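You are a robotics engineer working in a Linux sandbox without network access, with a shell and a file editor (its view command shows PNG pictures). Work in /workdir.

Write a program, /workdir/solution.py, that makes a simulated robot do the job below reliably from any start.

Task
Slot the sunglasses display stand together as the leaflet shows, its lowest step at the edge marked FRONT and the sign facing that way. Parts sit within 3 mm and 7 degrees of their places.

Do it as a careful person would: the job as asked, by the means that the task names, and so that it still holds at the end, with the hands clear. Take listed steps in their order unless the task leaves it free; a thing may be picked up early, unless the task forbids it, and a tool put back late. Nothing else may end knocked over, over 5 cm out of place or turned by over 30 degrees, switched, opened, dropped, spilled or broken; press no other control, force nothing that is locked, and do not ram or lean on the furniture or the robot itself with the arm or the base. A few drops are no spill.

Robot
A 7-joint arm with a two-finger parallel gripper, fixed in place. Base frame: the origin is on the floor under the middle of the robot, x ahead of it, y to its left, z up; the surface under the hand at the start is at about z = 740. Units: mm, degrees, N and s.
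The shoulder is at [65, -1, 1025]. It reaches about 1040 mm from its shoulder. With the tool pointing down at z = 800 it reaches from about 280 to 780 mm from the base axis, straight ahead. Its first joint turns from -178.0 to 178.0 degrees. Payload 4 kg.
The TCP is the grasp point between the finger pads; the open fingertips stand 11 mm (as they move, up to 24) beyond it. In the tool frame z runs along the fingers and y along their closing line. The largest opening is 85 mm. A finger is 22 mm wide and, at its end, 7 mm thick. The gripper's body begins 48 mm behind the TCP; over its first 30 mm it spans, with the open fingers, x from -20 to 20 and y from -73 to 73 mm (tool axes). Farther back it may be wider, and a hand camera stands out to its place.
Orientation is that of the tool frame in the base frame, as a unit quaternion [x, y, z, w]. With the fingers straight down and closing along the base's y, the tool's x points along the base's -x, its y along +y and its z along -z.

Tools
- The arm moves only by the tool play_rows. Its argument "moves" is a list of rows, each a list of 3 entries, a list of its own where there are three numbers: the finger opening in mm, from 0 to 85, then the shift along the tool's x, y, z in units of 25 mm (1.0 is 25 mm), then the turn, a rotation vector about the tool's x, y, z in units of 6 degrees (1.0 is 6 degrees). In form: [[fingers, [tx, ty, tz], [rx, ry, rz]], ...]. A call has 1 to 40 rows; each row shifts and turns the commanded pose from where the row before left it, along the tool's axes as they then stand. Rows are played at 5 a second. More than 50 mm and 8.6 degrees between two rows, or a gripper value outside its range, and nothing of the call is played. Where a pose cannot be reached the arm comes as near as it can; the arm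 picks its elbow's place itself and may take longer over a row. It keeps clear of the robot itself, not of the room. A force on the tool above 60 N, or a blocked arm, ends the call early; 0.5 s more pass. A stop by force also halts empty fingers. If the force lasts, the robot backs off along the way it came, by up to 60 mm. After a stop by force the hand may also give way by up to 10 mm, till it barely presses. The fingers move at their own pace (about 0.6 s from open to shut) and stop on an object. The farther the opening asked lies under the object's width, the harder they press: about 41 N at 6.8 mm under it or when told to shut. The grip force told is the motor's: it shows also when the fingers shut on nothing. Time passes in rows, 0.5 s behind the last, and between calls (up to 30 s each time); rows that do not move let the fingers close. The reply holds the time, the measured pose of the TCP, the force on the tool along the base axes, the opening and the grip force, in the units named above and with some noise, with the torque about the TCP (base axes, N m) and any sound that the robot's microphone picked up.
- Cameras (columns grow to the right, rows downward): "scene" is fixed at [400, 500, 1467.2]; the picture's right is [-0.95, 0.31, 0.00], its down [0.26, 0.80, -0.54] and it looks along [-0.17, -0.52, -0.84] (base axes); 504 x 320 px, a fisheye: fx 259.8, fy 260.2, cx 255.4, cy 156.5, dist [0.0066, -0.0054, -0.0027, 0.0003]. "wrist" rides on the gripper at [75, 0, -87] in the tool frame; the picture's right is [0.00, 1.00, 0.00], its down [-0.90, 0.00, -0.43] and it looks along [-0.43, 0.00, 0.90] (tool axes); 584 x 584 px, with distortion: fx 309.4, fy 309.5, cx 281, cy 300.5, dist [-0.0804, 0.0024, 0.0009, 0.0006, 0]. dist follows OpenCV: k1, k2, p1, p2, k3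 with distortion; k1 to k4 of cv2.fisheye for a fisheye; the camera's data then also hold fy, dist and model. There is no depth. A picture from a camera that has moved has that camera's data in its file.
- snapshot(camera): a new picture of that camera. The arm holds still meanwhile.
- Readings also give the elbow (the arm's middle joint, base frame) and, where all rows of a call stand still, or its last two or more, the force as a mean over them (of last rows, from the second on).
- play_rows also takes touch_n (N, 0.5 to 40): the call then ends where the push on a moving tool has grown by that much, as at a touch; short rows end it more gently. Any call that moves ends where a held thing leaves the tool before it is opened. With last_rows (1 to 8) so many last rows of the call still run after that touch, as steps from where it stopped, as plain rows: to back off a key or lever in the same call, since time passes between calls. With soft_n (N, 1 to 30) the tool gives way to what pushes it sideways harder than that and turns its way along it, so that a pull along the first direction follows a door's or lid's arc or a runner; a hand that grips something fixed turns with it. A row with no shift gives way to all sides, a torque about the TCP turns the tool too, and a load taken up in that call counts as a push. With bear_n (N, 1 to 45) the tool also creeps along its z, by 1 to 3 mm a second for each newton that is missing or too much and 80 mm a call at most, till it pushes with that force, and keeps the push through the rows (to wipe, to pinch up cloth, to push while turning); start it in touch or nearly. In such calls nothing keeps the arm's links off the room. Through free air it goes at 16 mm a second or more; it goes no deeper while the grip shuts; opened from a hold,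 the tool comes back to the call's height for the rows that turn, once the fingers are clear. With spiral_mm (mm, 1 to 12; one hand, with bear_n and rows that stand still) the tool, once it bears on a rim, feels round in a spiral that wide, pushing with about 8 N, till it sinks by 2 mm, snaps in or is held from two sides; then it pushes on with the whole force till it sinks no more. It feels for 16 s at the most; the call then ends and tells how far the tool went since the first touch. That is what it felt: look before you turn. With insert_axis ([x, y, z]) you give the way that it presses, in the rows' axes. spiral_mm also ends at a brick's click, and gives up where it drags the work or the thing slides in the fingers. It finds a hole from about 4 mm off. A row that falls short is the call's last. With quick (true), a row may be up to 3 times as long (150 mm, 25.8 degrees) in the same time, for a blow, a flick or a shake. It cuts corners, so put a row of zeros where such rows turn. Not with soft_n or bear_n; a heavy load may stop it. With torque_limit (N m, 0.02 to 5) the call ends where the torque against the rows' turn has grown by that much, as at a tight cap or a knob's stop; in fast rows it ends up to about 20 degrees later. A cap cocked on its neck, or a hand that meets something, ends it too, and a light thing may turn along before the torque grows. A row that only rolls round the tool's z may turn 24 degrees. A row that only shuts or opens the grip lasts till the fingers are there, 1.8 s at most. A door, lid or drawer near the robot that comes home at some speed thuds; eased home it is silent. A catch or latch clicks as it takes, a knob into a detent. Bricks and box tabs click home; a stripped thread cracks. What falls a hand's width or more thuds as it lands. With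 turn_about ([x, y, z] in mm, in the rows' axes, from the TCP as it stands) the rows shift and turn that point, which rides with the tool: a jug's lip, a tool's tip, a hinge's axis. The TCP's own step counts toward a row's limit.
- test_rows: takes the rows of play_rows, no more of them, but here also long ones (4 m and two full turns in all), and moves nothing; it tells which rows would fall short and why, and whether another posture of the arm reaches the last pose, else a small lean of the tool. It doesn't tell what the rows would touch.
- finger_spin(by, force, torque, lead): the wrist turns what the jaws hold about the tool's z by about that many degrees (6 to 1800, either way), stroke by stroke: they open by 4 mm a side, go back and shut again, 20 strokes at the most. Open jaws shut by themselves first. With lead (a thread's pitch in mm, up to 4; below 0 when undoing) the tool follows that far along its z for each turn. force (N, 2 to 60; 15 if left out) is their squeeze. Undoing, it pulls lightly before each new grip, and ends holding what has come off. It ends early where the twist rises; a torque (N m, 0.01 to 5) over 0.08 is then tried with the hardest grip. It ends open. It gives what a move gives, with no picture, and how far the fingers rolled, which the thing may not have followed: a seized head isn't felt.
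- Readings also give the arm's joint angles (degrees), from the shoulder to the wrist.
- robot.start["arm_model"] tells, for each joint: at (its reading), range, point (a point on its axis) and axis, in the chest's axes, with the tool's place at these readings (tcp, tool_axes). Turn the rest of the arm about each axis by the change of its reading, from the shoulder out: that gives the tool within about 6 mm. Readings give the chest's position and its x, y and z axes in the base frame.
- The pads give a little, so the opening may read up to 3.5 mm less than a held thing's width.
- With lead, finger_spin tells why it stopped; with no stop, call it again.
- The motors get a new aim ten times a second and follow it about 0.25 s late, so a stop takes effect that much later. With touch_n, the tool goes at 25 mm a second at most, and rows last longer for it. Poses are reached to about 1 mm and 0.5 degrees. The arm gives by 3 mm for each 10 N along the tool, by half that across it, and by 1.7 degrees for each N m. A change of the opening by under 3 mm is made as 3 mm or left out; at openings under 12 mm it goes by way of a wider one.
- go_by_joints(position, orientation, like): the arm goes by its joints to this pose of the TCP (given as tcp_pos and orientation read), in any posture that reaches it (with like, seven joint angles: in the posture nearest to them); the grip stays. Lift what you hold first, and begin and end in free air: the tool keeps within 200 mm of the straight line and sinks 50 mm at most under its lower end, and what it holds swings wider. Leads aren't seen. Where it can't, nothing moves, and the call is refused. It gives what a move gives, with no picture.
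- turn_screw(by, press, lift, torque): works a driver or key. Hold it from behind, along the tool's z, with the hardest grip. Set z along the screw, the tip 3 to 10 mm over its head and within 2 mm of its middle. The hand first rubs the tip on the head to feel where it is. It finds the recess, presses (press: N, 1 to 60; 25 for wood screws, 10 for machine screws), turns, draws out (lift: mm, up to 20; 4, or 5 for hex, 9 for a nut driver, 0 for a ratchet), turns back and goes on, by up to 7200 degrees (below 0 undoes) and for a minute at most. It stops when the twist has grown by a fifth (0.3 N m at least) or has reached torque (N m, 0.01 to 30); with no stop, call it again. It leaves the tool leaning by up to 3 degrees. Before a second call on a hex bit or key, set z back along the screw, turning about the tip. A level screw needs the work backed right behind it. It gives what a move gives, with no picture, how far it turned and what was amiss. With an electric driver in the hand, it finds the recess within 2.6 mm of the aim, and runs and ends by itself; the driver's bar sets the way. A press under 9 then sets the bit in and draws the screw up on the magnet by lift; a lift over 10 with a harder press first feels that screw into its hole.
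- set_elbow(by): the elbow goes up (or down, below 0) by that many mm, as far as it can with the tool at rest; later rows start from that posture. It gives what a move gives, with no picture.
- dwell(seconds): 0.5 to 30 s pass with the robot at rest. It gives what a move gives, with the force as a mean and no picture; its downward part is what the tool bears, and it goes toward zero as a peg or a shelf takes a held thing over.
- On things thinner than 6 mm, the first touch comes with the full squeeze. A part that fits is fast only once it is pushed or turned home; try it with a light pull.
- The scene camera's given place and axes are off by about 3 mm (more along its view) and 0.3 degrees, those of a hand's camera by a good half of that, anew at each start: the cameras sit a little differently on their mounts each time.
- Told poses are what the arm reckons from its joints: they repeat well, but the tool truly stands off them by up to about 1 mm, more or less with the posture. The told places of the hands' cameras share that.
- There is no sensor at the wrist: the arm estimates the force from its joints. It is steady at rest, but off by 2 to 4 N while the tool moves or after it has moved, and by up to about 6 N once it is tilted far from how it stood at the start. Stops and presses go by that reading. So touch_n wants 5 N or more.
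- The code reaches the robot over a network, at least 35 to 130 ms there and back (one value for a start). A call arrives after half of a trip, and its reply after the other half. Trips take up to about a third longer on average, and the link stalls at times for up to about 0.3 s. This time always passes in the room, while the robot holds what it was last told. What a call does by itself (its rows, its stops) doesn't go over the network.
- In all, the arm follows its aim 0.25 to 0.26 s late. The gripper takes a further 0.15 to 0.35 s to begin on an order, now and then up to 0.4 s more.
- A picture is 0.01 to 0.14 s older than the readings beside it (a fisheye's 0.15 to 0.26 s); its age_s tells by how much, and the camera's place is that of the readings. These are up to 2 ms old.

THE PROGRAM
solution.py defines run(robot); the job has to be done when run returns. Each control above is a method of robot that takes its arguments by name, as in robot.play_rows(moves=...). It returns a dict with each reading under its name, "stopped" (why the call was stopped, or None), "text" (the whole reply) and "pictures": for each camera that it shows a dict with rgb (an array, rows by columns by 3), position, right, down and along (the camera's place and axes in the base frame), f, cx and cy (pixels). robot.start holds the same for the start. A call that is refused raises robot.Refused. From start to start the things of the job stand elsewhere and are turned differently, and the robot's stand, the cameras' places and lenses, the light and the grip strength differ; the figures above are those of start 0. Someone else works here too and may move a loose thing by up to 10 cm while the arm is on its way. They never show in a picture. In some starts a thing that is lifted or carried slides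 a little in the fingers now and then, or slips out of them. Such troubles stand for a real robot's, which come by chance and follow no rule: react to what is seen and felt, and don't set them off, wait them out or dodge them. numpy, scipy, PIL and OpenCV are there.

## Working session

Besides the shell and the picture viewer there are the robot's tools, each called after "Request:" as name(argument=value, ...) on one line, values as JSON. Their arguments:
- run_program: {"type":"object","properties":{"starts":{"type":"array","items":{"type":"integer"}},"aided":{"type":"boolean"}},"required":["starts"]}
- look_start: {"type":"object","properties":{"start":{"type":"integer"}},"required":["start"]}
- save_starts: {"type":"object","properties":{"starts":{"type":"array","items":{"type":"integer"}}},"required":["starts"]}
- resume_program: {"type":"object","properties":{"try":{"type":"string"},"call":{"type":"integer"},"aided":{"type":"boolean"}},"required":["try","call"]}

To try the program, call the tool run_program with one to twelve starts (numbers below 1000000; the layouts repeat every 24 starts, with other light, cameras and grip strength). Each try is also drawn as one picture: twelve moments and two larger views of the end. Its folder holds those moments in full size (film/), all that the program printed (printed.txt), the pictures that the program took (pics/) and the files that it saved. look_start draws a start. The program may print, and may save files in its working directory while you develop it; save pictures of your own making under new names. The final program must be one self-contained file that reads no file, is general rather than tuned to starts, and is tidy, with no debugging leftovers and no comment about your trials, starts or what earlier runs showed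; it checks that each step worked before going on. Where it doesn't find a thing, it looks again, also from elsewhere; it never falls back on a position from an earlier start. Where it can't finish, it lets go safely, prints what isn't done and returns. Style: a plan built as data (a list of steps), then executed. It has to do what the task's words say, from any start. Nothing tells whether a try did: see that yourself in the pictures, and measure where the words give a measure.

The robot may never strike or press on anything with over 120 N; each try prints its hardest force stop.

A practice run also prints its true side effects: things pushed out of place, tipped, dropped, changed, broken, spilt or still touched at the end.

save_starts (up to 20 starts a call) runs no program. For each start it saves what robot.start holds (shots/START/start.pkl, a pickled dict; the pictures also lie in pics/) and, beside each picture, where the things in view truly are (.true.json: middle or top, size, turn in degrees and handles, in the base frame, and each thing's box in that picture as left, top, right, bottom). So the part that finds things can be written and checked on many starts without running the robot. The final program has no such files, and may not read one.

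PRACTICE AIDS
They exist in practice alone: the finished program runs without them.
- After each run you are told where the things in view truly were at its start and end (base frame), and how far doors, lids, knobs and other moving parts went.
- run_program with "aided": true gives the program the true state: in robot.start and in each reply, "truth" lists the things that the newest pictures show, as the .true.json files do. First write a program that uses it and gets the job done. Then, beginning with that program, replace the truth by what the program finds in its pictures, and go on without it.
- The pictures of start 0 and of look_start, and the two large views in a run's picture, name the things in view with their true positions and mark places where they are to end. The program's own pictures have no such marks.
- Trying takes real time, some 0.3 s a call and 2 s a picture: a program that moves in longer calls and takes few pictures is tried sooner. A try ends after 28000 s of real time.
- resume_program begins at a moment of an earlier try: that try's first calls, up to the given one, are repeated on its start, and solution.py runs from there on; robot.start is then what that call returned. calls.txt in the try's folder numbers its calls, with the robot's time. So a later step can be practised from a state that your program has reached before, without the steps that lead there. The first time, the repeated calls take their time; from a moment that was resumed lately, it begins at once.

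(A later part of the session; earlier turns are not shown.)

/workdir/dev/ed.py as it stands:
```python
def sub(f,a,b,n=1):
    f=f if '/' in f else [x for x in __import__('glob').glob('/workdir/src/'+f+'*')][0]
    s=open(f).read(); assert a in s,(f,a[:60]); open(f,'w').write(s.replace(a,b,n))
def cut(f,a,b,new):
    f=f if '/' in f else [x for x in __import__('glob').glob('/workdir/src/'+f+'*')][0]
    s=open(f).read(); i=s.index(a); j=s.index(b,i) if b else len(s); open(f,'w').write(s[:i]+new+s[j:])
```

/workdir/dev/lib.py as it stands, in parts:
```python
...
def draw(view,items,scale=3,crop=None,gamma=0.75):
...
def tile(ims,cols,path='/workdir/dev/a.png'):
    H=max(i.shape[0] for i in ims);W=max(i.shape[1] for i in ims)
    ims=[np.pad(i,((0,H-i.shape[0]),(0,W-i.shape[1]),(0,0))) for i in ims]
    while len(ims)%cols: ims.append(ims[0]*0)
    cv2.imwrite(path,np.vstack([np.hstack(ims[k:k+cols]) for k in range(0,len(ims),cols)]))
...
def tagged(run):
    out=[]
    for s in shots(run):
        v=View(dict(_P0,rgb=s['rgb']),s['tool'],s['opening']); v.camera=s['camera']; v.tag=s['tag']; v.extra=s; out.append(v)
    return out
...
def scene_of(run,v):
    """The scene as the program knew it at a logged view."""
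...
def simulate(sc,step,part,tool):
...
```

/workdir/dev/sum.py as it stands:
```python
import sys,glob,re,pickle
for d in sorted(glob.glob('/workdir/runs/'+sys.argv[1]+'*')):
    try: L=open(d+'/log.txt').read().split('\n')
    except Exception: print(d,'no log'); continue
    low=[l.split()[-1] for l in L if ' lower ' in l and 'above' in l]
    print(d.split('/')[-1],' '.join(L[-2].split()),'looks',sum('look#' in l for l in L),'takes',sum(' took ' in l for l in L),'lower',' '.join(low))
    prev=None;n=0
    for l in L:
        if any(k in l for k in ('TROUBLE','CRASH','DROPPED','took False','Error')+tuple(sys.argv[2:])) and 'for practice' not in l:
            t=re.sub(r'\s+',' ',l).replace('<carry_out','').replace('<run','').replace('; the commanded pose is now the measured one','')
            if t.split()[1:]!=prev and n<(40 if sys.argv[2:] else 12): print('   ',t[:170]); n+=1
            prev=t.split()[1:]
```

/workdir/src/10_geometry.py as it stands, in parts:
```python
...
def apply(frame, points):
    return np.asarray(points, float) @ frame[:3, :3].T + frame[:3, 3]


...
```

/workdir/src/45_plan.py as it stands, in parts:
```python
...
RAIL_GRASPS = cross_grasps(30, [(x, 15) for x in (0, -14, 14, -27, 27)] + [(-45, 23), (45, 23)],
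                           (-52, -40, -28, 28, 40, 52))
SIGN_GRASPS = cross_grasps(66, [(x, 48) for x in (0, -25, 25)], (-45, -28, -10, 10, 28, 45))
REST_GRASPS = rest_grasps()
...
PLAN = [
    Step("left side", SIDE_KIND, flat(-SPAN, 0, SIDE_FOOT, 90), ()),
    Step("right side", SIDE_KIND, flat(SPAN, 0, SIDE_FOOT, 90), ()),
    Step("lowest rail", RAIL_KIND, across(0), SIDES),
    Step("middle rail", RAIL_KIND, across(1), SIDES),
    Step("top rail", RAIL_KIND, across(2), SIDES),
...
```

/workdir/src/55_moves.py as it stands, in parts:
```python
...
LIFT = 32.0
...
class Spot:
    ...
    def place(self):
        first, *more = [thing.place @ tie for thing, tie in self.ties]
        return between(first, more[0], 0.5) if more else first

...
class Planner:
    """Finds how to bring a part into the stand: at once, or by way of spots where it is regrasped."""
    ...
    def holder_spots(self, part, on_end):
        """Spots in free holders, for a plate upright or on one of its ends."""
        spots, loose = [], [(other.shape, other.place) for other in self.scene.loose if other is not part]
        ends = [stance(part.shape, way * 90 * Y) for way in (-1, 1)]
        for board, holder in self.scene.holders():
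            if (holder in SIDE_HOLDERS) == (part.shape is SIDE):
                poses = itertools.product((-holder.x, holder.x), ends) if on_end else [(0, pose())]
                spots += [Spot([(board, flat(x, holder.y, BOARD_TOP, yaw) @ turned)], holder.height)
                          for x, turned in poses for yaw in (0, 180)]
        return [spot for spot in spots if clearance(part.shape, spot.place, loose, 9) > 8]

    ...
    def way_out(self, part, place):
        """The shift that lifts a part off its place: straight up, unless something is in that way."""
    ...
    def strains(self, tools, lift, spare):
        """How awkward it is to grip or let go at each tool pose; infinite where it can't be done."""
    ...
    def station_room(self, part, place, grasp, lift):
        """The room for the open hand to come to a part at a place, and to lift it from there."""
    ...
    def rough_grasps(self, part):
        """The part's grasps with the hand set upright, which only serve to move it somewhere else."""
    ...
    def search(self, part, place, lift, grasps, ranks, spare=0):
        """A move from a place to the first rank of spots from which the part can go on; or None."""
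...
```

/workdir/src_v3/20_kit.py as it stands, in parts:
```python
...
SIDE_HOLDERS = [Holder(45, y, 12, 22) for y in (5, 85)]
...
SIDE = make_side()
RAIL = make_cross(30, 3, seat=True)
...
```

Request:
run_program(starts=[0,7])

```text
start 0: the program ran to its end; ended at 2105 s after 1399 calls; force stops 0; side effects: none; picture: runs/020_start0/film.png
truly, at the start (base frame, mm): stepped side middle [103.0, 675.0, 838.0], turned -116.0 degrees; stepped side middle [138.0, 747.0, 838.0], turned -116.0 degrees; cross rail middle [519.0, 239.0, 767.0], turned -51.0 degrees; red nose rest middle [447.0, 171.0, 772.0], turned 33.0 degrees; cross rail middle [564.0, 275.0, 767.0], turned -51.0 degrees; yellow nose rest middle [722.0, 335.0, 750.0], turned 13.0 degrees; cross rail middle [609.0, 312.0, 767.0], turned -51.0 degrees; blue nose rest middle [501.0, 130.0, 772.0], turned -53.0 degrees; header sign middle [66.0, 598.0, 785.0], turned -26.0 degrees; display base middle [335.0, 484.0, 749.0], turned -45.0 degrees; left display stand parts board middle [101.0, 670.0, 757.0], turned -26.0 degrees
truly, at the end (base frame, mm): stepped side middle [285.0, 533.0, 832.0], turned -45.0 degrees; stepped side middle [384.0, 434.0, 832.0], turned -45.0 degrees; cross rail middle [295.0, 444.0, 786.0], turned -45.0 degrees; red nose rest middle [469.0, 191.0, 772.0], turned 30.0 degrees; cross rail middle [325.0, 475.0, 824.0], turned -45.0 degrees; yellow nose rest middle [722.0, 335.0, 750.0], turned 13.0 degrees; cross rail middle [627.0, 97.0, 743.0], turned 56.0 degrees; header sign middle [66.0, 598.0, 785.0], turned -26.0 degrees; display base middle [335.0, 484.0, 749.0], turned -45.0 degrees; right display stand parts board middle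 [561.0, 268.0, 751.0], turned -53.0 degrees; display stand leaflet middle [509.0, 735.0, 873.0], turned -54.0 degrees
left side: dropped for practice
left side: the side is not in the fingers
lowest rail: dropped for practice
lowest rail: the rail does not go into its place
lowest rail: the rail is not where it was
lowest rail: there is no clear way for the hand
lowest rail: there is no clear way for the hand
top rail: dropped for practice
top rail: the rail is not in the fingers
Not done: top rail, red nose rest, yellow nose rest, blue nose rest, sign

start 7: the program ran to its end; ended at 1058 s after 657 calls; force stops 0; side effects: none; picture: runs/020_start7/film.png
truly, at the start (base frame, mm): stepped side middle [204.0, 564.0, 838.0], turned -145.0 degrees; stepped side middle [270.0, 609.0, 838.0], turned -145.0 degrees; cross rail middle [583.0, 109.0, 767.0], turned -50.0 degrees; red nose rest middle [454.0, 195.0, 750.0], turned -119.0 degrees; cross rail middle [627.0, 147.0, 767.0], turned -50.0 degrees; yellow nose rest middle [529.0, -32.0, 750.0], turned -88.0 degrees; cross rail middle [671.0, 184.0, 767.0], turned -50.0 degrees; blue nose rest middle [432.0, 42.0, 750.0], turned 174.0 degrees; header sign middle [134.0, 516.0, 785.0], turned -55.0 degrees; display base middle [406.0, 342.0, 749.0], turned -45.0 degrees; right display stand parts board middle [598.0, 122.0, 751.0], turned -50.0 degrees; display stand leaflet middle [539.0, 624.0, 873.0], turned -42.0 degrees; left display stand parts board middle [200.0, 561.0, 757.0], turned -55.0 degrees
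truly, at the end (base frame, mm): stepped side middle [357.0, 392.0, 832.0], turned -45.0 degrees; stepped side middle [456.0, 293.0, 832.0], turned -45.0 degrees; cross rail middle [396.0, 200.0, 750.0], turned -34.0 degrees; red nose rest middle [454.0, 195.0, 750.0], turned -119.0 degrees; cross rail middle [367.0, 303.0, 786.0], turned -45.0 degrees; yellow nose rest middle [529.0, -32.0, 750.0], turned -88.0 degrees; cross rail middle [397.0, 333.0, 824.0], turned 135.0 degrees; blue nose rest middle [432.0, 42.0, 750.0], turned 174.0 degrees; header sign middle [134.0, 516.0, 785.0], turned -55.0 degrees; display base middle [406.0, 342.0, 749.0], turned -45.0 degrees; right display stand parts board middle [597.0, 121.0, 751.0], turned -50.0 degrees
left side: dropped for practice
lowest rail: dropped for practice
top rail: there is no way to take the rail
top rail: there is no way to take the rail
top rail: there is no way to take the rail
top rail: there is no way to take the rail
top rail: there is no way to take the rail
top rail: there is no way to take the rail
top rail: there is no way to take the rail
top rail: there is no way to take the rail
top rail: there is no way to take the rail
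top rail: there is no way to take the rail
top rail: there is no way to take the rail
top rail: there is no way to take the rail
top rail: there is no way to take the rail
top rail: there is no way to take the rail
Not done: top rail, red nose rest, yellow nose rest, blue nose rest, sign
```

```bash
cd /workdir && python3 dev/sum.py 020 transfer grazed UNW | cut -c1-190
```

```text
020_start0 2105.2 END 4 looks 195 takes 35 lower -0.0 1.8 29.5 29.3 29.5 29.5 29.6 29.5 -0.7 -0.6 1.0 0.6 0.7
     70.8 transfer left side lean [20. 0.] > [20. 0.] w 24 40 tcp in part [ 66. -1. 162.] lift [ 0. 0. 32.] to stand [284. 533. 747.] up [0. 0. 1.]
     95.9 DROPPED at [ 277. 600. 1019.] 0.46
     136.2 transfer left side lean [70. 0.] > [-20. 0.] w 68 82 tcp in part [ 44. 16. 123.] lift [ 0. 0. 32.] to stand [287. 533. 747.] up [0. 0. 1.]
     158.4 grazed z 779.9 [4.0, 1.6, 2.1]
     160.5 TROUBLE expect_load<take<carry<advance the side is not in the fingers
     195.7 transfer left side lean [65. 0.] > [-25. 0.] w 68 82 tcp in part [ 44. 17. 122.] lift [ 0. 0. 32.] to stand [285. 534. 747.] up [0. 0. 1.]
     213.0 grazed z 775.6 [3.6, 2.0, 1.3]
     233.6 transfer right side lean [25. -0.] > [25. 0.] w 24 40 tcp in part [ 66. -1. 162.] lift [ 0. 0. 32.] to stand [383. 433. 747.] up [0. 0. 1.]
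     270.5 transfer lowest rail lean [6. 0.] > [6. 0.] w 6 18 tcp in part [ 1. -0. 28.] lift [ 0. 0. 32.] to stand [294. 443. 771.] up [0. 0. 1.]
     298.6 DROPPED at [293. 445. 944.] 0.77
     339.6 no transfer lowest rail
     339.6 slow transfer 11.9
     339.6 transfer lowest rail lean [-0. -1.] > [0. 0.] w 6 18 tcp in part [ 0. 0. 34.] lift [ 0. 0. 32.] to stand [294. 443. 771.] up [0. 0. 1.]
     425.8 TROUBLE put<carry<advance the rail does not go into its place
     493.4 transfer lowest rail lean [-36. -1.] > [54. 0.] w 6 18 tcp in part [-8. -0. 4.] lift [ 0. 0. 32.] to holder [477. 290. 844.] up [-1. 0. 0.]
     572.5 TROUBLE inspect<study<advance the rail is not where it was
     678.5 TROUBLE path<travel<look_at<looks there is no clear way for the hand
     685.4 TROUBLE path<travel<look_at<survey there is no clear way for the hand
     806.2 transfer lowest rail lean [-0. 0.] > [-0. 0.] w 30 44 tcp in part [28. 18. 7.] lift [ 0. 0. 32.] to ROUGH [614. 102. 767.] up [ 0. 0.9 -0.4]
     826.6 grazed z 774.4 [0.4, -0.5, 0.4]
     869.1 transfer lowest rail lean [0. 0.] > [0. 0.] w 30 44 tcp in part [ 27. -20. 15.] lift [ 0. 0. 32.] to ROUGH [575. 43. 761.] up [-0.1 -1. -0. ]
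     888.0 grazed z 762.7 [-0.4, 0.0, 0.4]
     915.9 transfer lowest rail lean [0. 0.] > [ 0. -0.] w 30 44 tcp in part [-30. -12. 16.] lift [ 0. 0. 32.] to ROUGH [569. 54. 762.] up [-0.1 -1. 0.1]
     935.4 grazed z 763.3 [0.4, -0.9, -0.4]
     956.1 transfer lowest rail lean [66. 3.] > [-20. 0.] w 30 44 tcp in part [-5. 19. 15.] lift [ 0. 0. 32.] to holder [523. 284. 844.] up [1. 0. 0.]
     976.9 grazed z 766.0 [-4.9, -0.1, 0.9]
    1012.3 transfer lowest rail lean [54. 0.] > [-36. 0.] w 6 18 tcp in part [ 8. 0. 26.] lift [ 0. 0. 32.] to stand [293. 444. 771.] up [0. 0. 1.]
    1072.1 transfer middle rail lean [ 6. -1.] > [6. 0.] w 6 18 tcp in part [-1. 0. 28.] lift [ 0. 0. 32.] to stand [325. 473. 809.] up [0. 0. 1.]
    1116.6 transfer top rail lean [6. 0.] > [6. 0.] w 6 18 tcp in part [ 1. -0. 28.] lift [ 0. 0. 32.] to stand [356. 505. 847.] up [0. 0. 1.]
    1138.0 DROPPED at [512. 260. 931.] 0.31
    1189.7 transfer top rail lean [0. 0.] > [0. 0.] w 30 44 tcp in part [ 28. -21. 15.] lift [ 0. 0. 32.] to ROUGH [615. 106. 755.] up [-0. -1. -0.]
    1203.0 grazed z 775.4 [1.0, 1.1, 0.1]
    1230.5 transfer top rail lean [-0. 0.] > [0. 0.] w 30 44 tcp in part [-28. 21. 15.] lift [ 0. 0. 32.] to ROUGH [636. 85. 755.] up [-0. 1. 0.]
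    1246.6 grazed z 763.7 [1.2, -0.8, 1.5]
    1274.7 transfer top rail lean [-0. 0.] > [-0. 0.] w 30 44 tcp in part [28. 21. 15.] lift [ 0. 0. 32.] to ROUGH [632. 83. 755.] up [ 0. 1. -0.]
    1291.9 grazed z 763.5 [0.3, 0.3, -0.8]
    1293.3 TROUBLE expect_load<take<carry<advance the rail is not in the fingers
    1344.2 transfer top rail lean [-5. 0.] > [-5. 0.] w 30 44 tcp in part [-30. -25. 15.] lift [ 0. 0. 32.] to ROUGH [615. 107. 755.] up [-0. -1. 0.]
    1361.2 grazed z 764.2 [0.9, -0.5, -0.4]
    1390.5 transfer top rail lean [0. 0.] > [0. 0.] w 30 44 tcp in part [-28. -21. 15.] lift [ 0. 0. 32.] to ROUGH [586. 40. 755.] up [-0. -1. -0.]
020_start7 1057.6 END 4 looks 139 takes 7 lower 1.2 3.9 2.0 -0.2 -0.1
     39.1 transfer left side lean [20. 0.] > [20. 0.] w 24 40 tcp in part [ 66. -1. 162.] lift [ 0. 0. 32.] to stand [355. 392. 747.] up [0. 0. 1.]
     60.7 DROPPED at [325. 614. 951.] 0.12
     92.9 no transfer left side
     92.9 transfer left side lean [10. 0.] > [10. 0.] w 24 40 tcp in part [ 66. 0. 162.] lift [ 0. 0. 32.] to stand [355. 393. 747.] up [0. 0. 1.]
     146.2 transfer right side lean [ -6. -11.] > [-0. -0.] w 68 82 tcp in part [ 44. 11. 113.] lift [-11. 19. 32.] to table [ 719. -146. 743.] up [0. 1. 0.]
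     204.4 transfer right side lean [-45. -0.] > [45. -0.] w 24 40 tcp in part [ 66. 25. 162.] lift [ 0. 0. 32.] to stand [455. 292. 747.] up [0. 0. 1.]
     227.4 grazed z 765.3 [0.0, 1.6, 1.0]
     252.6 transfer lowest rail lean [12. 1.] > [12. 0.] w 6 18 tcp in part [ 3. -0. 28.] lift [ 0. 0. 32.] to stand [366. 302. 771.] up [0. 0. 1.]
     283.6 DROPPED at [415. 223. 852.] 0.67
     325.3 no transfer lowest rail
     325.3 transfer lowest rail lean [6. 0.] > [6. 0.] w 6 18 tcp in part [-1. 0. 28.] lift [ 0. 0. 32.] to stand [365. 303. 771.] up [0. 0. 1.]
     367.4 no transfer middle rail
     367.4 transfer middle rail lean [0. 0.] > [0. 0.] w 6 18 tcp in part [ 0. 0. 28.] lift [ 0. 0. 32.] to stand [397. 333. 809.] up [0. 0. 1.]
     403.9 no transfer top rail
     403.9 TROUBLE advance there is no way to take the rail
     447.9 no transfer top rail
     447.9 TROUBLE advance there is no way to take the rail
     513.2 no transfer top rail
     513.2 TROUBLE advance there is no way to take the rail
     560.4 no transfer top rail
     560.4 TROUBLE advance there is no way to take the rail
     608.1 no transfer top rail
     608.1 TROUBLE advance there is no way to take the rail
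     656.0 no transfer top rail
     656.0 TROUBLE advance there is no way to take the rail
     704.4 no transfer top rail
     704.4 TROUBLE advance there is no way to take the rail
     750.6 no transfer top rail
     750.6 TROUBLE advance there is no way to take the rail
     804.5 no transfer top rail
     804.5 TROUBLE advance there is no way to take the rail
     853.9 no transfer top rail
     853.9 TROUBLE advance there is no way to take the rail
     908.6 no transfer top rail
     908.6 TROUBLE advance there is no way to take the rail
     955.7 no transfer top rail
     955.7 TROUBLE advance there is no way to take the rail
    1003.4 no transfer top rail
    1003.4 TROUBLE advance there is no way to take the rail
    1051.5 no transfer top rail
```

```bash
cd /workdir && grep -n "look#" runs/020_start0/log.txt | awk '$2>325 && $2<345 || $2>1215 && $2<1232 || $2>560 && $2<690' | cut -c1-70 | tr '\n' ';'; echo; grep -n "look#" runs/020_start7/log.txt | awk '$2>395 && $2<450' | cut -c1-70| tr '\n' ';'; grep "settle rail" runs/020_start0/log.txt | head -8;  grep "settle rail" runs/020_start7/log.txt | head -3
```

```text
248: 327.6 look#36 look_at<looks<inspect_plate;252: 335.7 look#37 look_at<looks<inspect_plate;255: 339.6 look#38 look_at<looks<inspect_plate;423: 565.9 look#58 look_at<looks<inspect_plate;429: 572.5 look#59 look_at<looks<inspect_plate;437: 585.1 look#60 look_at<survey<carry_out;439: 588.5 look#61 look_at<survey<carry_out;441: 591.0 look#62 look_at<survey<carry_out;456: 604.3 look#63 look_at<looks<inspect_plate;458: 607.5 look#64 look_at<looks<inspect_plate;463: 623.0 look#65 look_at<looks<inspect_plate;467: 628.0 look#66 look_at<looks<inspect_plate;473: 639.5 look#67 look_at<survey<carry_out;475: 642.4 look#68 look_at<survey<carry_out;477: 646.4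 look#69 look_at<survey<carry_out;479: 651.4 look#70 look_at<survey<carry_out;495: 674.1 look#71 look_at<looks<inspect_plate;497: 678.5 look#72 look_at<looks<inspect_plate;
290: 403.9 look#40 accept<put<carry;298: 409.9 look#41 look_at<survey<carry_out;300: 413.1 look#42 look_at<survey<carry_out;302: 417.1 look#43 look_at<survey<carry_out;321: 431.0 look#44 look_at<looks<inspect_plate;323: 437.7 look#45 look_at<looks<inspect_plate;329: 442.4 look#46 look_at<looks<inspect_rest;331: 444.6 look#47 look_at<looks<inspect_rest;333: 447.9 look#48 look_at<looks<inspect_rest;  56.5   settle rail True [562.8 274.6 766.6] up [0.   0.02 1.  ]
  70.8   settle rail True [608.4 311.3 766.5] up [ 0. -0.  1.]
 136.2   settle rail True [563.2 274.3 765.1] up [0.   0.02 1.  ]
 327.6   settle rail True [563.9 275.1 765.5] up [-0.01  0.01  1.  ]
 339.6   settle rail True [295.9 441.8 783.8] up [-0.   -0.04 -1.  ]
 473.5   settle rail False [295.9 443.1 773.9] up [-0.01 -0.03 -1.  ]
 488.1   settle rail False [296.9 444.  777.1] up [-0.    0.07 -1.  ]
 493.4   settle rail True [296.2 443.8 784.9] up [-0.01  0.02 -1.  ]
 311.8   settle rail True [395.9 199.6 749.7] up [-0.07 -1.   -0.02]
 437.7   settle rail True [395.7 200.1 751.1] up [-0.07 -0.99  0.07]
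 502.9   settle rail True [395.1 200.1 751.2] up [0.06 1.   0.06]
```

```bash
cd /workdir/dev && cat > t2.py <<'E'
from lib import *
a=tagged('020_start0'); b=tagged('020_start7')
ims=[]
for v in (a[38],a[58],a[59],a[64],a[72],b[45]):
    e=v.extra; items=[(globals()[n],p) for n,p,k,l in e['things'] if l and n=='RAIL']
    ims.append(cv2.resize(draw(v,items,2,(60,0,524,400)),(464,400),interpolation=cv2.INTER_AREA))
tile(ims,3)
E
python3 t2.py; sed -n 395,435p ../runs/020_start0/log.txt | cut -c1-170 | grep -v "fit hold"
```

```text
 493.4   slow survey 16.8
 493.4 transfer lowest rail lean [-36.  -1.] > [54.  0.] w 6 18 tcp in part [-8. -0.  4.] lift [ 0.  0. 32.] to holder [477. 290. 844.] up [-1.  0.  0.]
 500.0   grip 18 -> 18.0 0.0
 511.4   went 2 [324. 412. 844.] q [ 39.  42.   5. 100. -49.  56. -46.] w 18.0
 511.4 look#54 take<carry<advance
 511.4   fit take RAIL 1 [0.92 0.73 0.06 0.19 0.06 0.01] 156 0.92 0.91 ok
 515.5   play glide<feel<take 11  z 794.5 aim 795.5 F [3.5, 1.5, 0.4] w 18.0 0.0 []
 516.9   grip 0 -> 6.0 40.0
 518.7   play glide<feel<take 6  z 826.8 aim 827.5 F [2.4, 1.7, -1.3] w 6.0 39.3 []
 518.7   took True
 527.5   went 2 [479. 287. 872.] q [  72.   53.   19.   85.   38.   69. -131.] w 6.0
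 527.5 look#55 aim_at<put<carry
 527.5   hold [-0.13  0.29  0.03] [0.51 0.72 0.18]
 527.5   fit measure_spot RAIL_BOARD 1 [0.29 1.07 0.   0.   0.   0.08] 130 0.77 0.46 ok
 531.3   play glide<feel<lower 10 stopped in row 10: the force on the tool changed by as much as was ask z 850.2 aim 844.7 F [-3.3, -0.6, 2.0] w 6.0 38.5 []
 532.5   play glide<lower<put 3  z 850.1 aim 846.3 F [-5.1, -0.8, 10.1] w 6.0 39.6 []
 533.5   play glide<lower<put 2  z 850.1 aim 849.4 F [-3.6, -0.7, 4.3] w 6.0 39.4 []
 533.5   lower True above home -0.6
 534.6   grip 18 -> 18.0 0.1
 544.6   q3 [-33.9, 17.3, -54.9, 122.6, -19.4, 25.1, 31.3] follow<travel<look_at
 552.3   went 2 [416. 125. 944.] q [-19.  26.  -6. 115. -46.  64. 136.] w 18.0
 552.3 look#56 look_at<looks<inspect_plate
 554.0   went 1 [ 413.  196. 1005.] q [ 22.  12.   5. 103. -18.  63.  84.] w 18.0
 554.0 look#57 look_at<looks<inspect_plate
 554.0   plate_places rail 2 [np.float64(1.03), np.float64(0.31), np.float64(0.3)] [485.9 280.6 842.9] [-1. -0. -0.]
 554.0   settle rail False [485.9 280.6 842.9] up [-1. -0. -0.]
 565.9   went 1 [515. 424. 995.] q [ 49.  47.  18.  45. -13.  89. -63.] w 18.0
 565.9 look#58 look_at<looks<inspect_plate
 565.9   plate_places rail 3 [np.float64(1.03), np.float64(0.42), np.float64(0.39)] [485.3 280.7 843.9] [-1.  0. -0.]
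 565.9   slow plate_places 3.6
 565.9   settle rail False [485.3 280.7 843.9] up [-1.  0. -0.]
 565.9   slow settle_plate 3.6
 572.5   went 1 [415. 404. 981.] q [ 77.  34.  20.  81.  21.  66. -95.] w 18.0
 572.5 look#59 look_at<looks<inspect_plate
 572.5   plate_places rail 4 [np.float64(1.03), np.float64(0.8), np.float64(0.75)] [485.  280.6 843.9] [-1.  0. -0.]
 572.5   slow plate_places 4.5
 572.5   settle rail False [485.  280.6 843.9] up [-1.  0. -0.]
 572.5   slow settle_plate 4.5
 572.5 TROUBLE inspect<study<advance<carry_out the rail is not where it was
 578.1   grip 30 -> 30.0 0.1
```

View /workdir/dev/a.png

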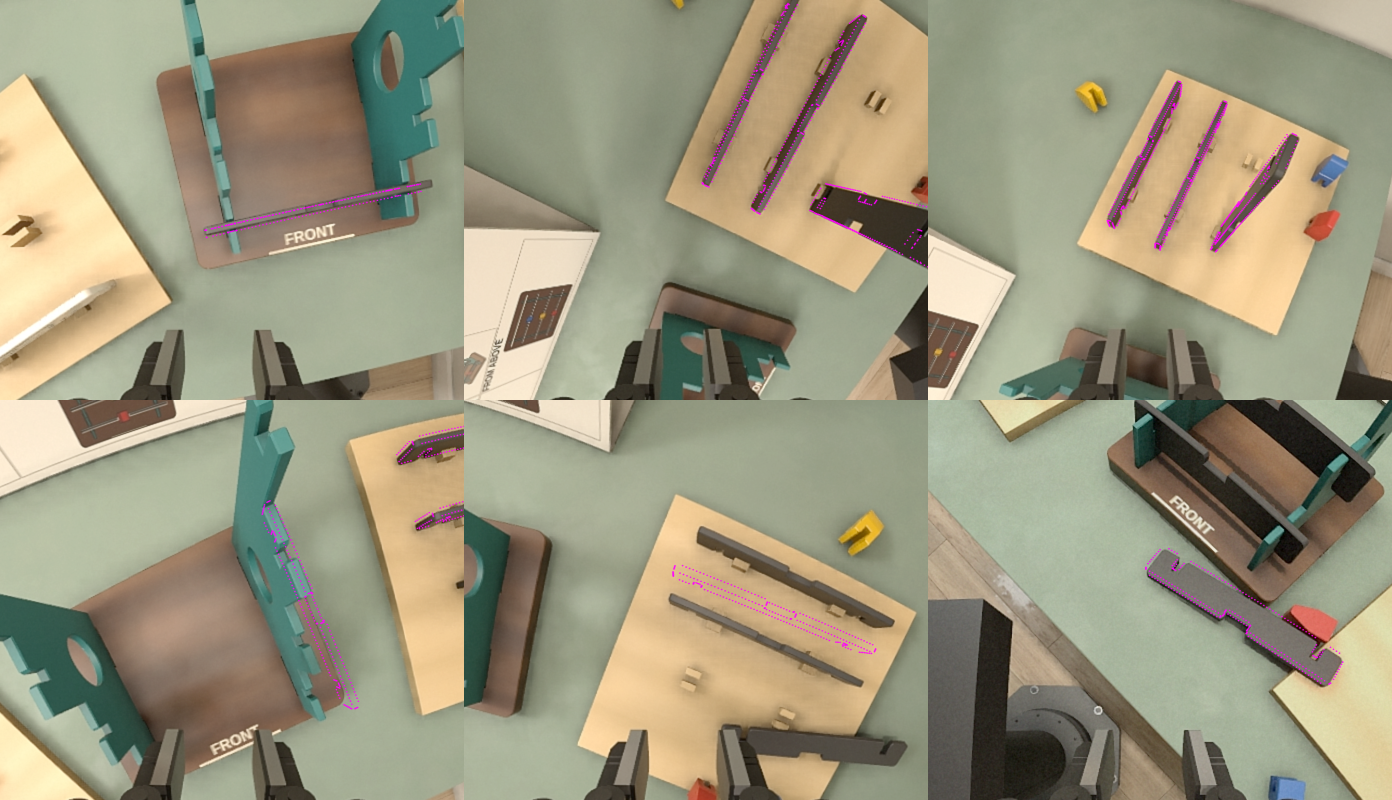

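```bash
cd /workdir/dev && cat > e1.py <<'E'
from ed import *
sub('55','''            if (holder in SIDE_HOLDERS) == (part.shape is SIDE):
''','''            if holder in SIDE_HOLDERS or part.shape is not SIDE:
''')
sub('45','(-52, -40, -28, 28, 40, 52))','(-81, -64, -52, -40, -28, 28, 40, 52, 64, 81))')
sub('45','(-45, -28, -10, 10, 28, 45))','(-76, -60, -45, -28, -10, 10, 28, 45, 60, 76))')
E
python3 e1.py; grep -n "look#" ../runs/020_start0/log.txt | awk '$2>1215 && $2<1232' | cut -c1-70; cat > t2.py <<'E'
from lib import *
for run,i in (('020_start7',48),('020_start0',None)):
    vs=tagged(run)
    if i is None: i=[k for k,v in enumerate(vs) if 'take' in v.tag and any(l and n=='RAIL' and abs(apply(p,RAIL.middle)[0]-615)<12 and p[2,3]<750 for n,p,_,l in v.extra['things'])][-1]
    sc=scene_of(run,vs[i]); p=[p for p in sc.loose if p.shape is RAIL][0]; pl=Planner(sc)
    lift=pl.way_out(p,p.place); G=p.kind.grasps+list(pl.rough_grasps(p))
    st=pl.strains(p.place@np.array([g.hand for g in G]),lift,0); ab=np.flatnonzero(st<np.inf)
    rooms=np.array([pl.station_room(p,p.place,G[k],lift) for k in ab])
    print(i,p.middle,lift,len(ab),(rooms>1).sum())
    ranks=pl.ranks(p,PLAN[4])
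    for s in ranks[2]():
        a=pl.strains(s.place@p.kind.hands,s.rise,3)<np.inf
        W=np.array([g.width for g in p.kind.grasps])
        n=sum(pl.station_room(p,s.place,p.kind.grasps[k],s.rise)>1 for k in np.flatnonzero(a&(W==30))[::3])
        print(f'{(a&(W==30)).sum()}/{n}/{int(bool(pl.search(p,s.place,LIFT*Z,p.kind.grasps,ranks[:2],3)))}',end=' ')
    print(simulate(sc,PLAN[4],p,vs[i].tool)[0])
E
python3 t2.py
```

```text
48 [395.74 200.08 751.14] [ 0.  0. 32.] 1114 21
394/128/0 394/128/1 394/128/1 394/128/0 327/107/0 327/107/1 327/107/1 327/108/0 361/113/0 361/114/1 361/114/1 361/113/0 283/92/0 283/91/1 283/95/1 283/93/0 155/51/1 155/51/1 155/51/1 155/51/1 274/90/1 274/91/0 274/92/0 274/92/1 125/41/1 125/41/1 125/41/1 125/41/1 244/82/1 244/82/0 244/82/0 244/82/1 105/35/1 105/35/0 105/35/0 105/35/1 224/75/1 224/75/0 224/75/0 224/75/1  H-41>45w30 54>-36
137 [626.37  97.63 743.  ] [ 0.  0. 32.] 1290 494
210/69/0 210/69/1 210/70/1 210/70/0 104/35/0 104/35/1 104/35/1 104/35/0 190/62/0 190/62/1 190/62/1 190/63/0 93/31/0 93/31/1 93/31/1 93/31/0 88/29/1 88/29/1 88/30/1 88/30/1 92/30/1 92/30/0 92/31/0 92/31/1 77/26/1 77/26/1 77/26/1 77/26/1 80/27/1 80/27/0 80/27/0 80/27/1 73/25/1 73/25/1 73/25/1 73/25/1 77/26/1 77/26/0 77/26/0 77/26/1  H-35>55w30 60>-30
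```

```bash
cd /workdir && grep -B2 -A4 "grazed" runs/020_start0/log.txt | grep -v "^--" | sed 's/the force on the tool changed by as much as was ask//' | cut -c1-140 | sed -n '22,70p'; grep -c grazed runs/020_start0/log.txt; grep -A2 "grazed" runs/020_start0/log.txt | grep -v "^--" | awk '/grazed/{z=$4} /grip 0/{print z,$5,$6}' | tr '\n' ';'
```

```text
 883.3   play glide<feel<take 11  z 765.8 aim 767.1 F [-0.2, 0.5, 1.6] w 44.0 0.1 []
 884.9   play glide<feel<graze 5  z 761.1 aim 760.5 F [-0.1, -0.1, 2.9] w 44.4 0.3 []
 888.0   grazed z 762.7 [-0.4, 0.0, 0.4]
 889.8   grip 0 -> 30.0 41.4
 891.7   play glide<feel<take 6  z 795.4 aim 795.5 F [-0.6, 0.1, -0.7] w 30.0 41.1 []
 891.7   took True
 900.4   went 2 [606.  39. 797.] q [ -6.  49. -18.  83.  17.  51. 125.] w 30.0
 932.1   play glide<feel<take 11  z 763.3 aim 764.5 F [0.5, -1.5, 0.8] w 44.4 0.0 []
 933.9   play glide<feel<graze 5 stopped in row 5: e z 761.2 aim 758.0 F [0.2, -0.8, 1.3] w 44.4 0.2 []
 935.4   grazed z 763.3 [0.4, -0.9, -0.4]
 936.6   grip 0 -> 30.0 40.8
 938.4   play glide<feel<take 6  z 794.9 aim 795.4 F [0.9, 0.0, -0.4] w 30.0 40.5 []
 938.4   took True
 943.0   went 2 [582.  84. 797.] q [ 5. 46. -6. 88.  6. 47. 82.] w 30.0
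 972.5   play glide<feel<take 11  z 768.5 aim 768.4 F [-4.8, 1.2, 1.5] w 44.4 0.1 []
 973.9   play glide<feel<graze 4  z 764.6 aim 762.7 F [-5.1, 0.4, 5.8] w 44.4 0.0 []
 976.9   grazed z 766.0 [-4.9, -0.1, 0.9]
 978.1   grip 0 -> 30.0 40.8
 979.9   play glide<feel<take 6  z 798.2 aim 798.1 F [-3.7, 0.0, -0.1] w 30.0 41.1 []
 979.9   took True
 990.1   went 2 [526. 306. 860.] q [ 29.  60. -12.  47.  10.  94.  -2.] w 30.0
1200.5   play glide<feel<take 11  z 775.8 aim 776.0 F [1.3, 0.8, 1.1] w 44.0 0.1 []
1202.2   play glide<feel<graze 5 stopped in row 5: e z 773.1 aim 769.4 F [0.9, 0.3, 1.9] w 44.0 0.3 []
1203.0   grazed z 775.4 [1.0, 1.1, 0.1]
1204.3   grip 0 -> 30.0 41.1
1206.2   play glide<feel<take 6  z 807.4 aim 807.4 F [1.5, -0.6, -0.7] w 30.0 40.5 []
1206.2   took True
1213.8   went 2 [611.  75. 797.] q [  2.  49. -10.  81.  10.  51.  38.] w 30.0
1241.7   play glide<feel<take 11  z 764.0 aim 763.9 F [2.2, -0.8, 1.5] w 43.6 0.0 []
1243.5   play glide<feel<graze 5 stopped in row 5: e z 761.2 aim 757.3 F [1.8, -0.8, 2.2] w 44.0 0.2 []
1246.6   grazed z 763.7 [1.2, -0.8, 1.5]
1247.8   grip 0 -> 30.0 40.5
1249.7   play glide<feel<take 6  z 796.4 aim 795.9 F [0.3, -0.2, -1.5] w 30.0 40.8 []
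1249.7   took True
1263.5   went 3 [649. 115. 798.] q [ 9. 53. -3. 70.  3. 57. 24.] w 30.0
1287.8   play glide<feel<take 11  z 765.4 aim 764.1 F [-0.4, -0.5, 3.2] w 43.6 0.0 []
1289.6   play glide<feel<graze 5 stopped in row 5: e z 761.4 aim 757.5 F [0.8, 0.1, 1.6] w 44.0 0.1 []
1291.9   grazed z 763.5 [0.3, 0.3, -0.8]
1293.3   grip 0 -> 0.0 33.4
1293.3 TROUBLE expect_load<take<carry<advance the rail is not in the fingers
1294.7   grip 44 -> 44.4 0.1
1296.8   play glide<free_hand<carry_out 5  z 804.2 aim 804.1 F [1.1, 0.4, -2.1] w 44.8 0.1 []
1358.1   play glide<feel<take 11  z 766.5 aim 766.5 F [1.7, -0.3, 1.6] w 44.4 0.0 []
1359.6   play glide<feel<graze 5  z 762.0 aim 760.0 F [0.0, -0.4, 5.3] w 44.8 0.3 []
1361.2   grazed z 764.2 [0.9, -0.5, -0.4]
1362.8   grip 0 -> 30.0 40.6
1364.7   play glide<feel<take 6  z 796.3 aim 796.4 F [2.3, -1.1, -1.3] w 30.0 40.8 []
1364.7   took True
1377.8   went 2 [645. 120. 800.] q [  5.  57. -18.  65.  20.  65.  26.] w 30.0
29
779.9 0.0 32.8;775.6 68.8 40.1;774.4 29.1 41.0;762.7 30.0 41.4;763.3 30.0 40.8;766.0 30.0 40.8;775.4 30.0 41.1;763.7 30.0 40.5;763.5 0.0 33.4;764.2 30.0 40.6;763.1 30.0 40.5;763.4 30.0 41.2;763.4 30.0 40.3;763.5 30.0 40.8;763.4 30.0 40.5;763.8 30.0 40.5;763.5 30.0 40.5;763.5 30.0 40.3;763.9 30.0 41.2;763.7 30.0 40.6;764.3 30.0 40.3;763.2 30.0 40.5;763.8 30.0 41.6;762.7 30.0 41.0;763.5 30.0 41.1;763.3 30.0 41.1;763.2 30.0 41.1;763.3 30.0 41.0;763.6 30.0 41.3;
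```

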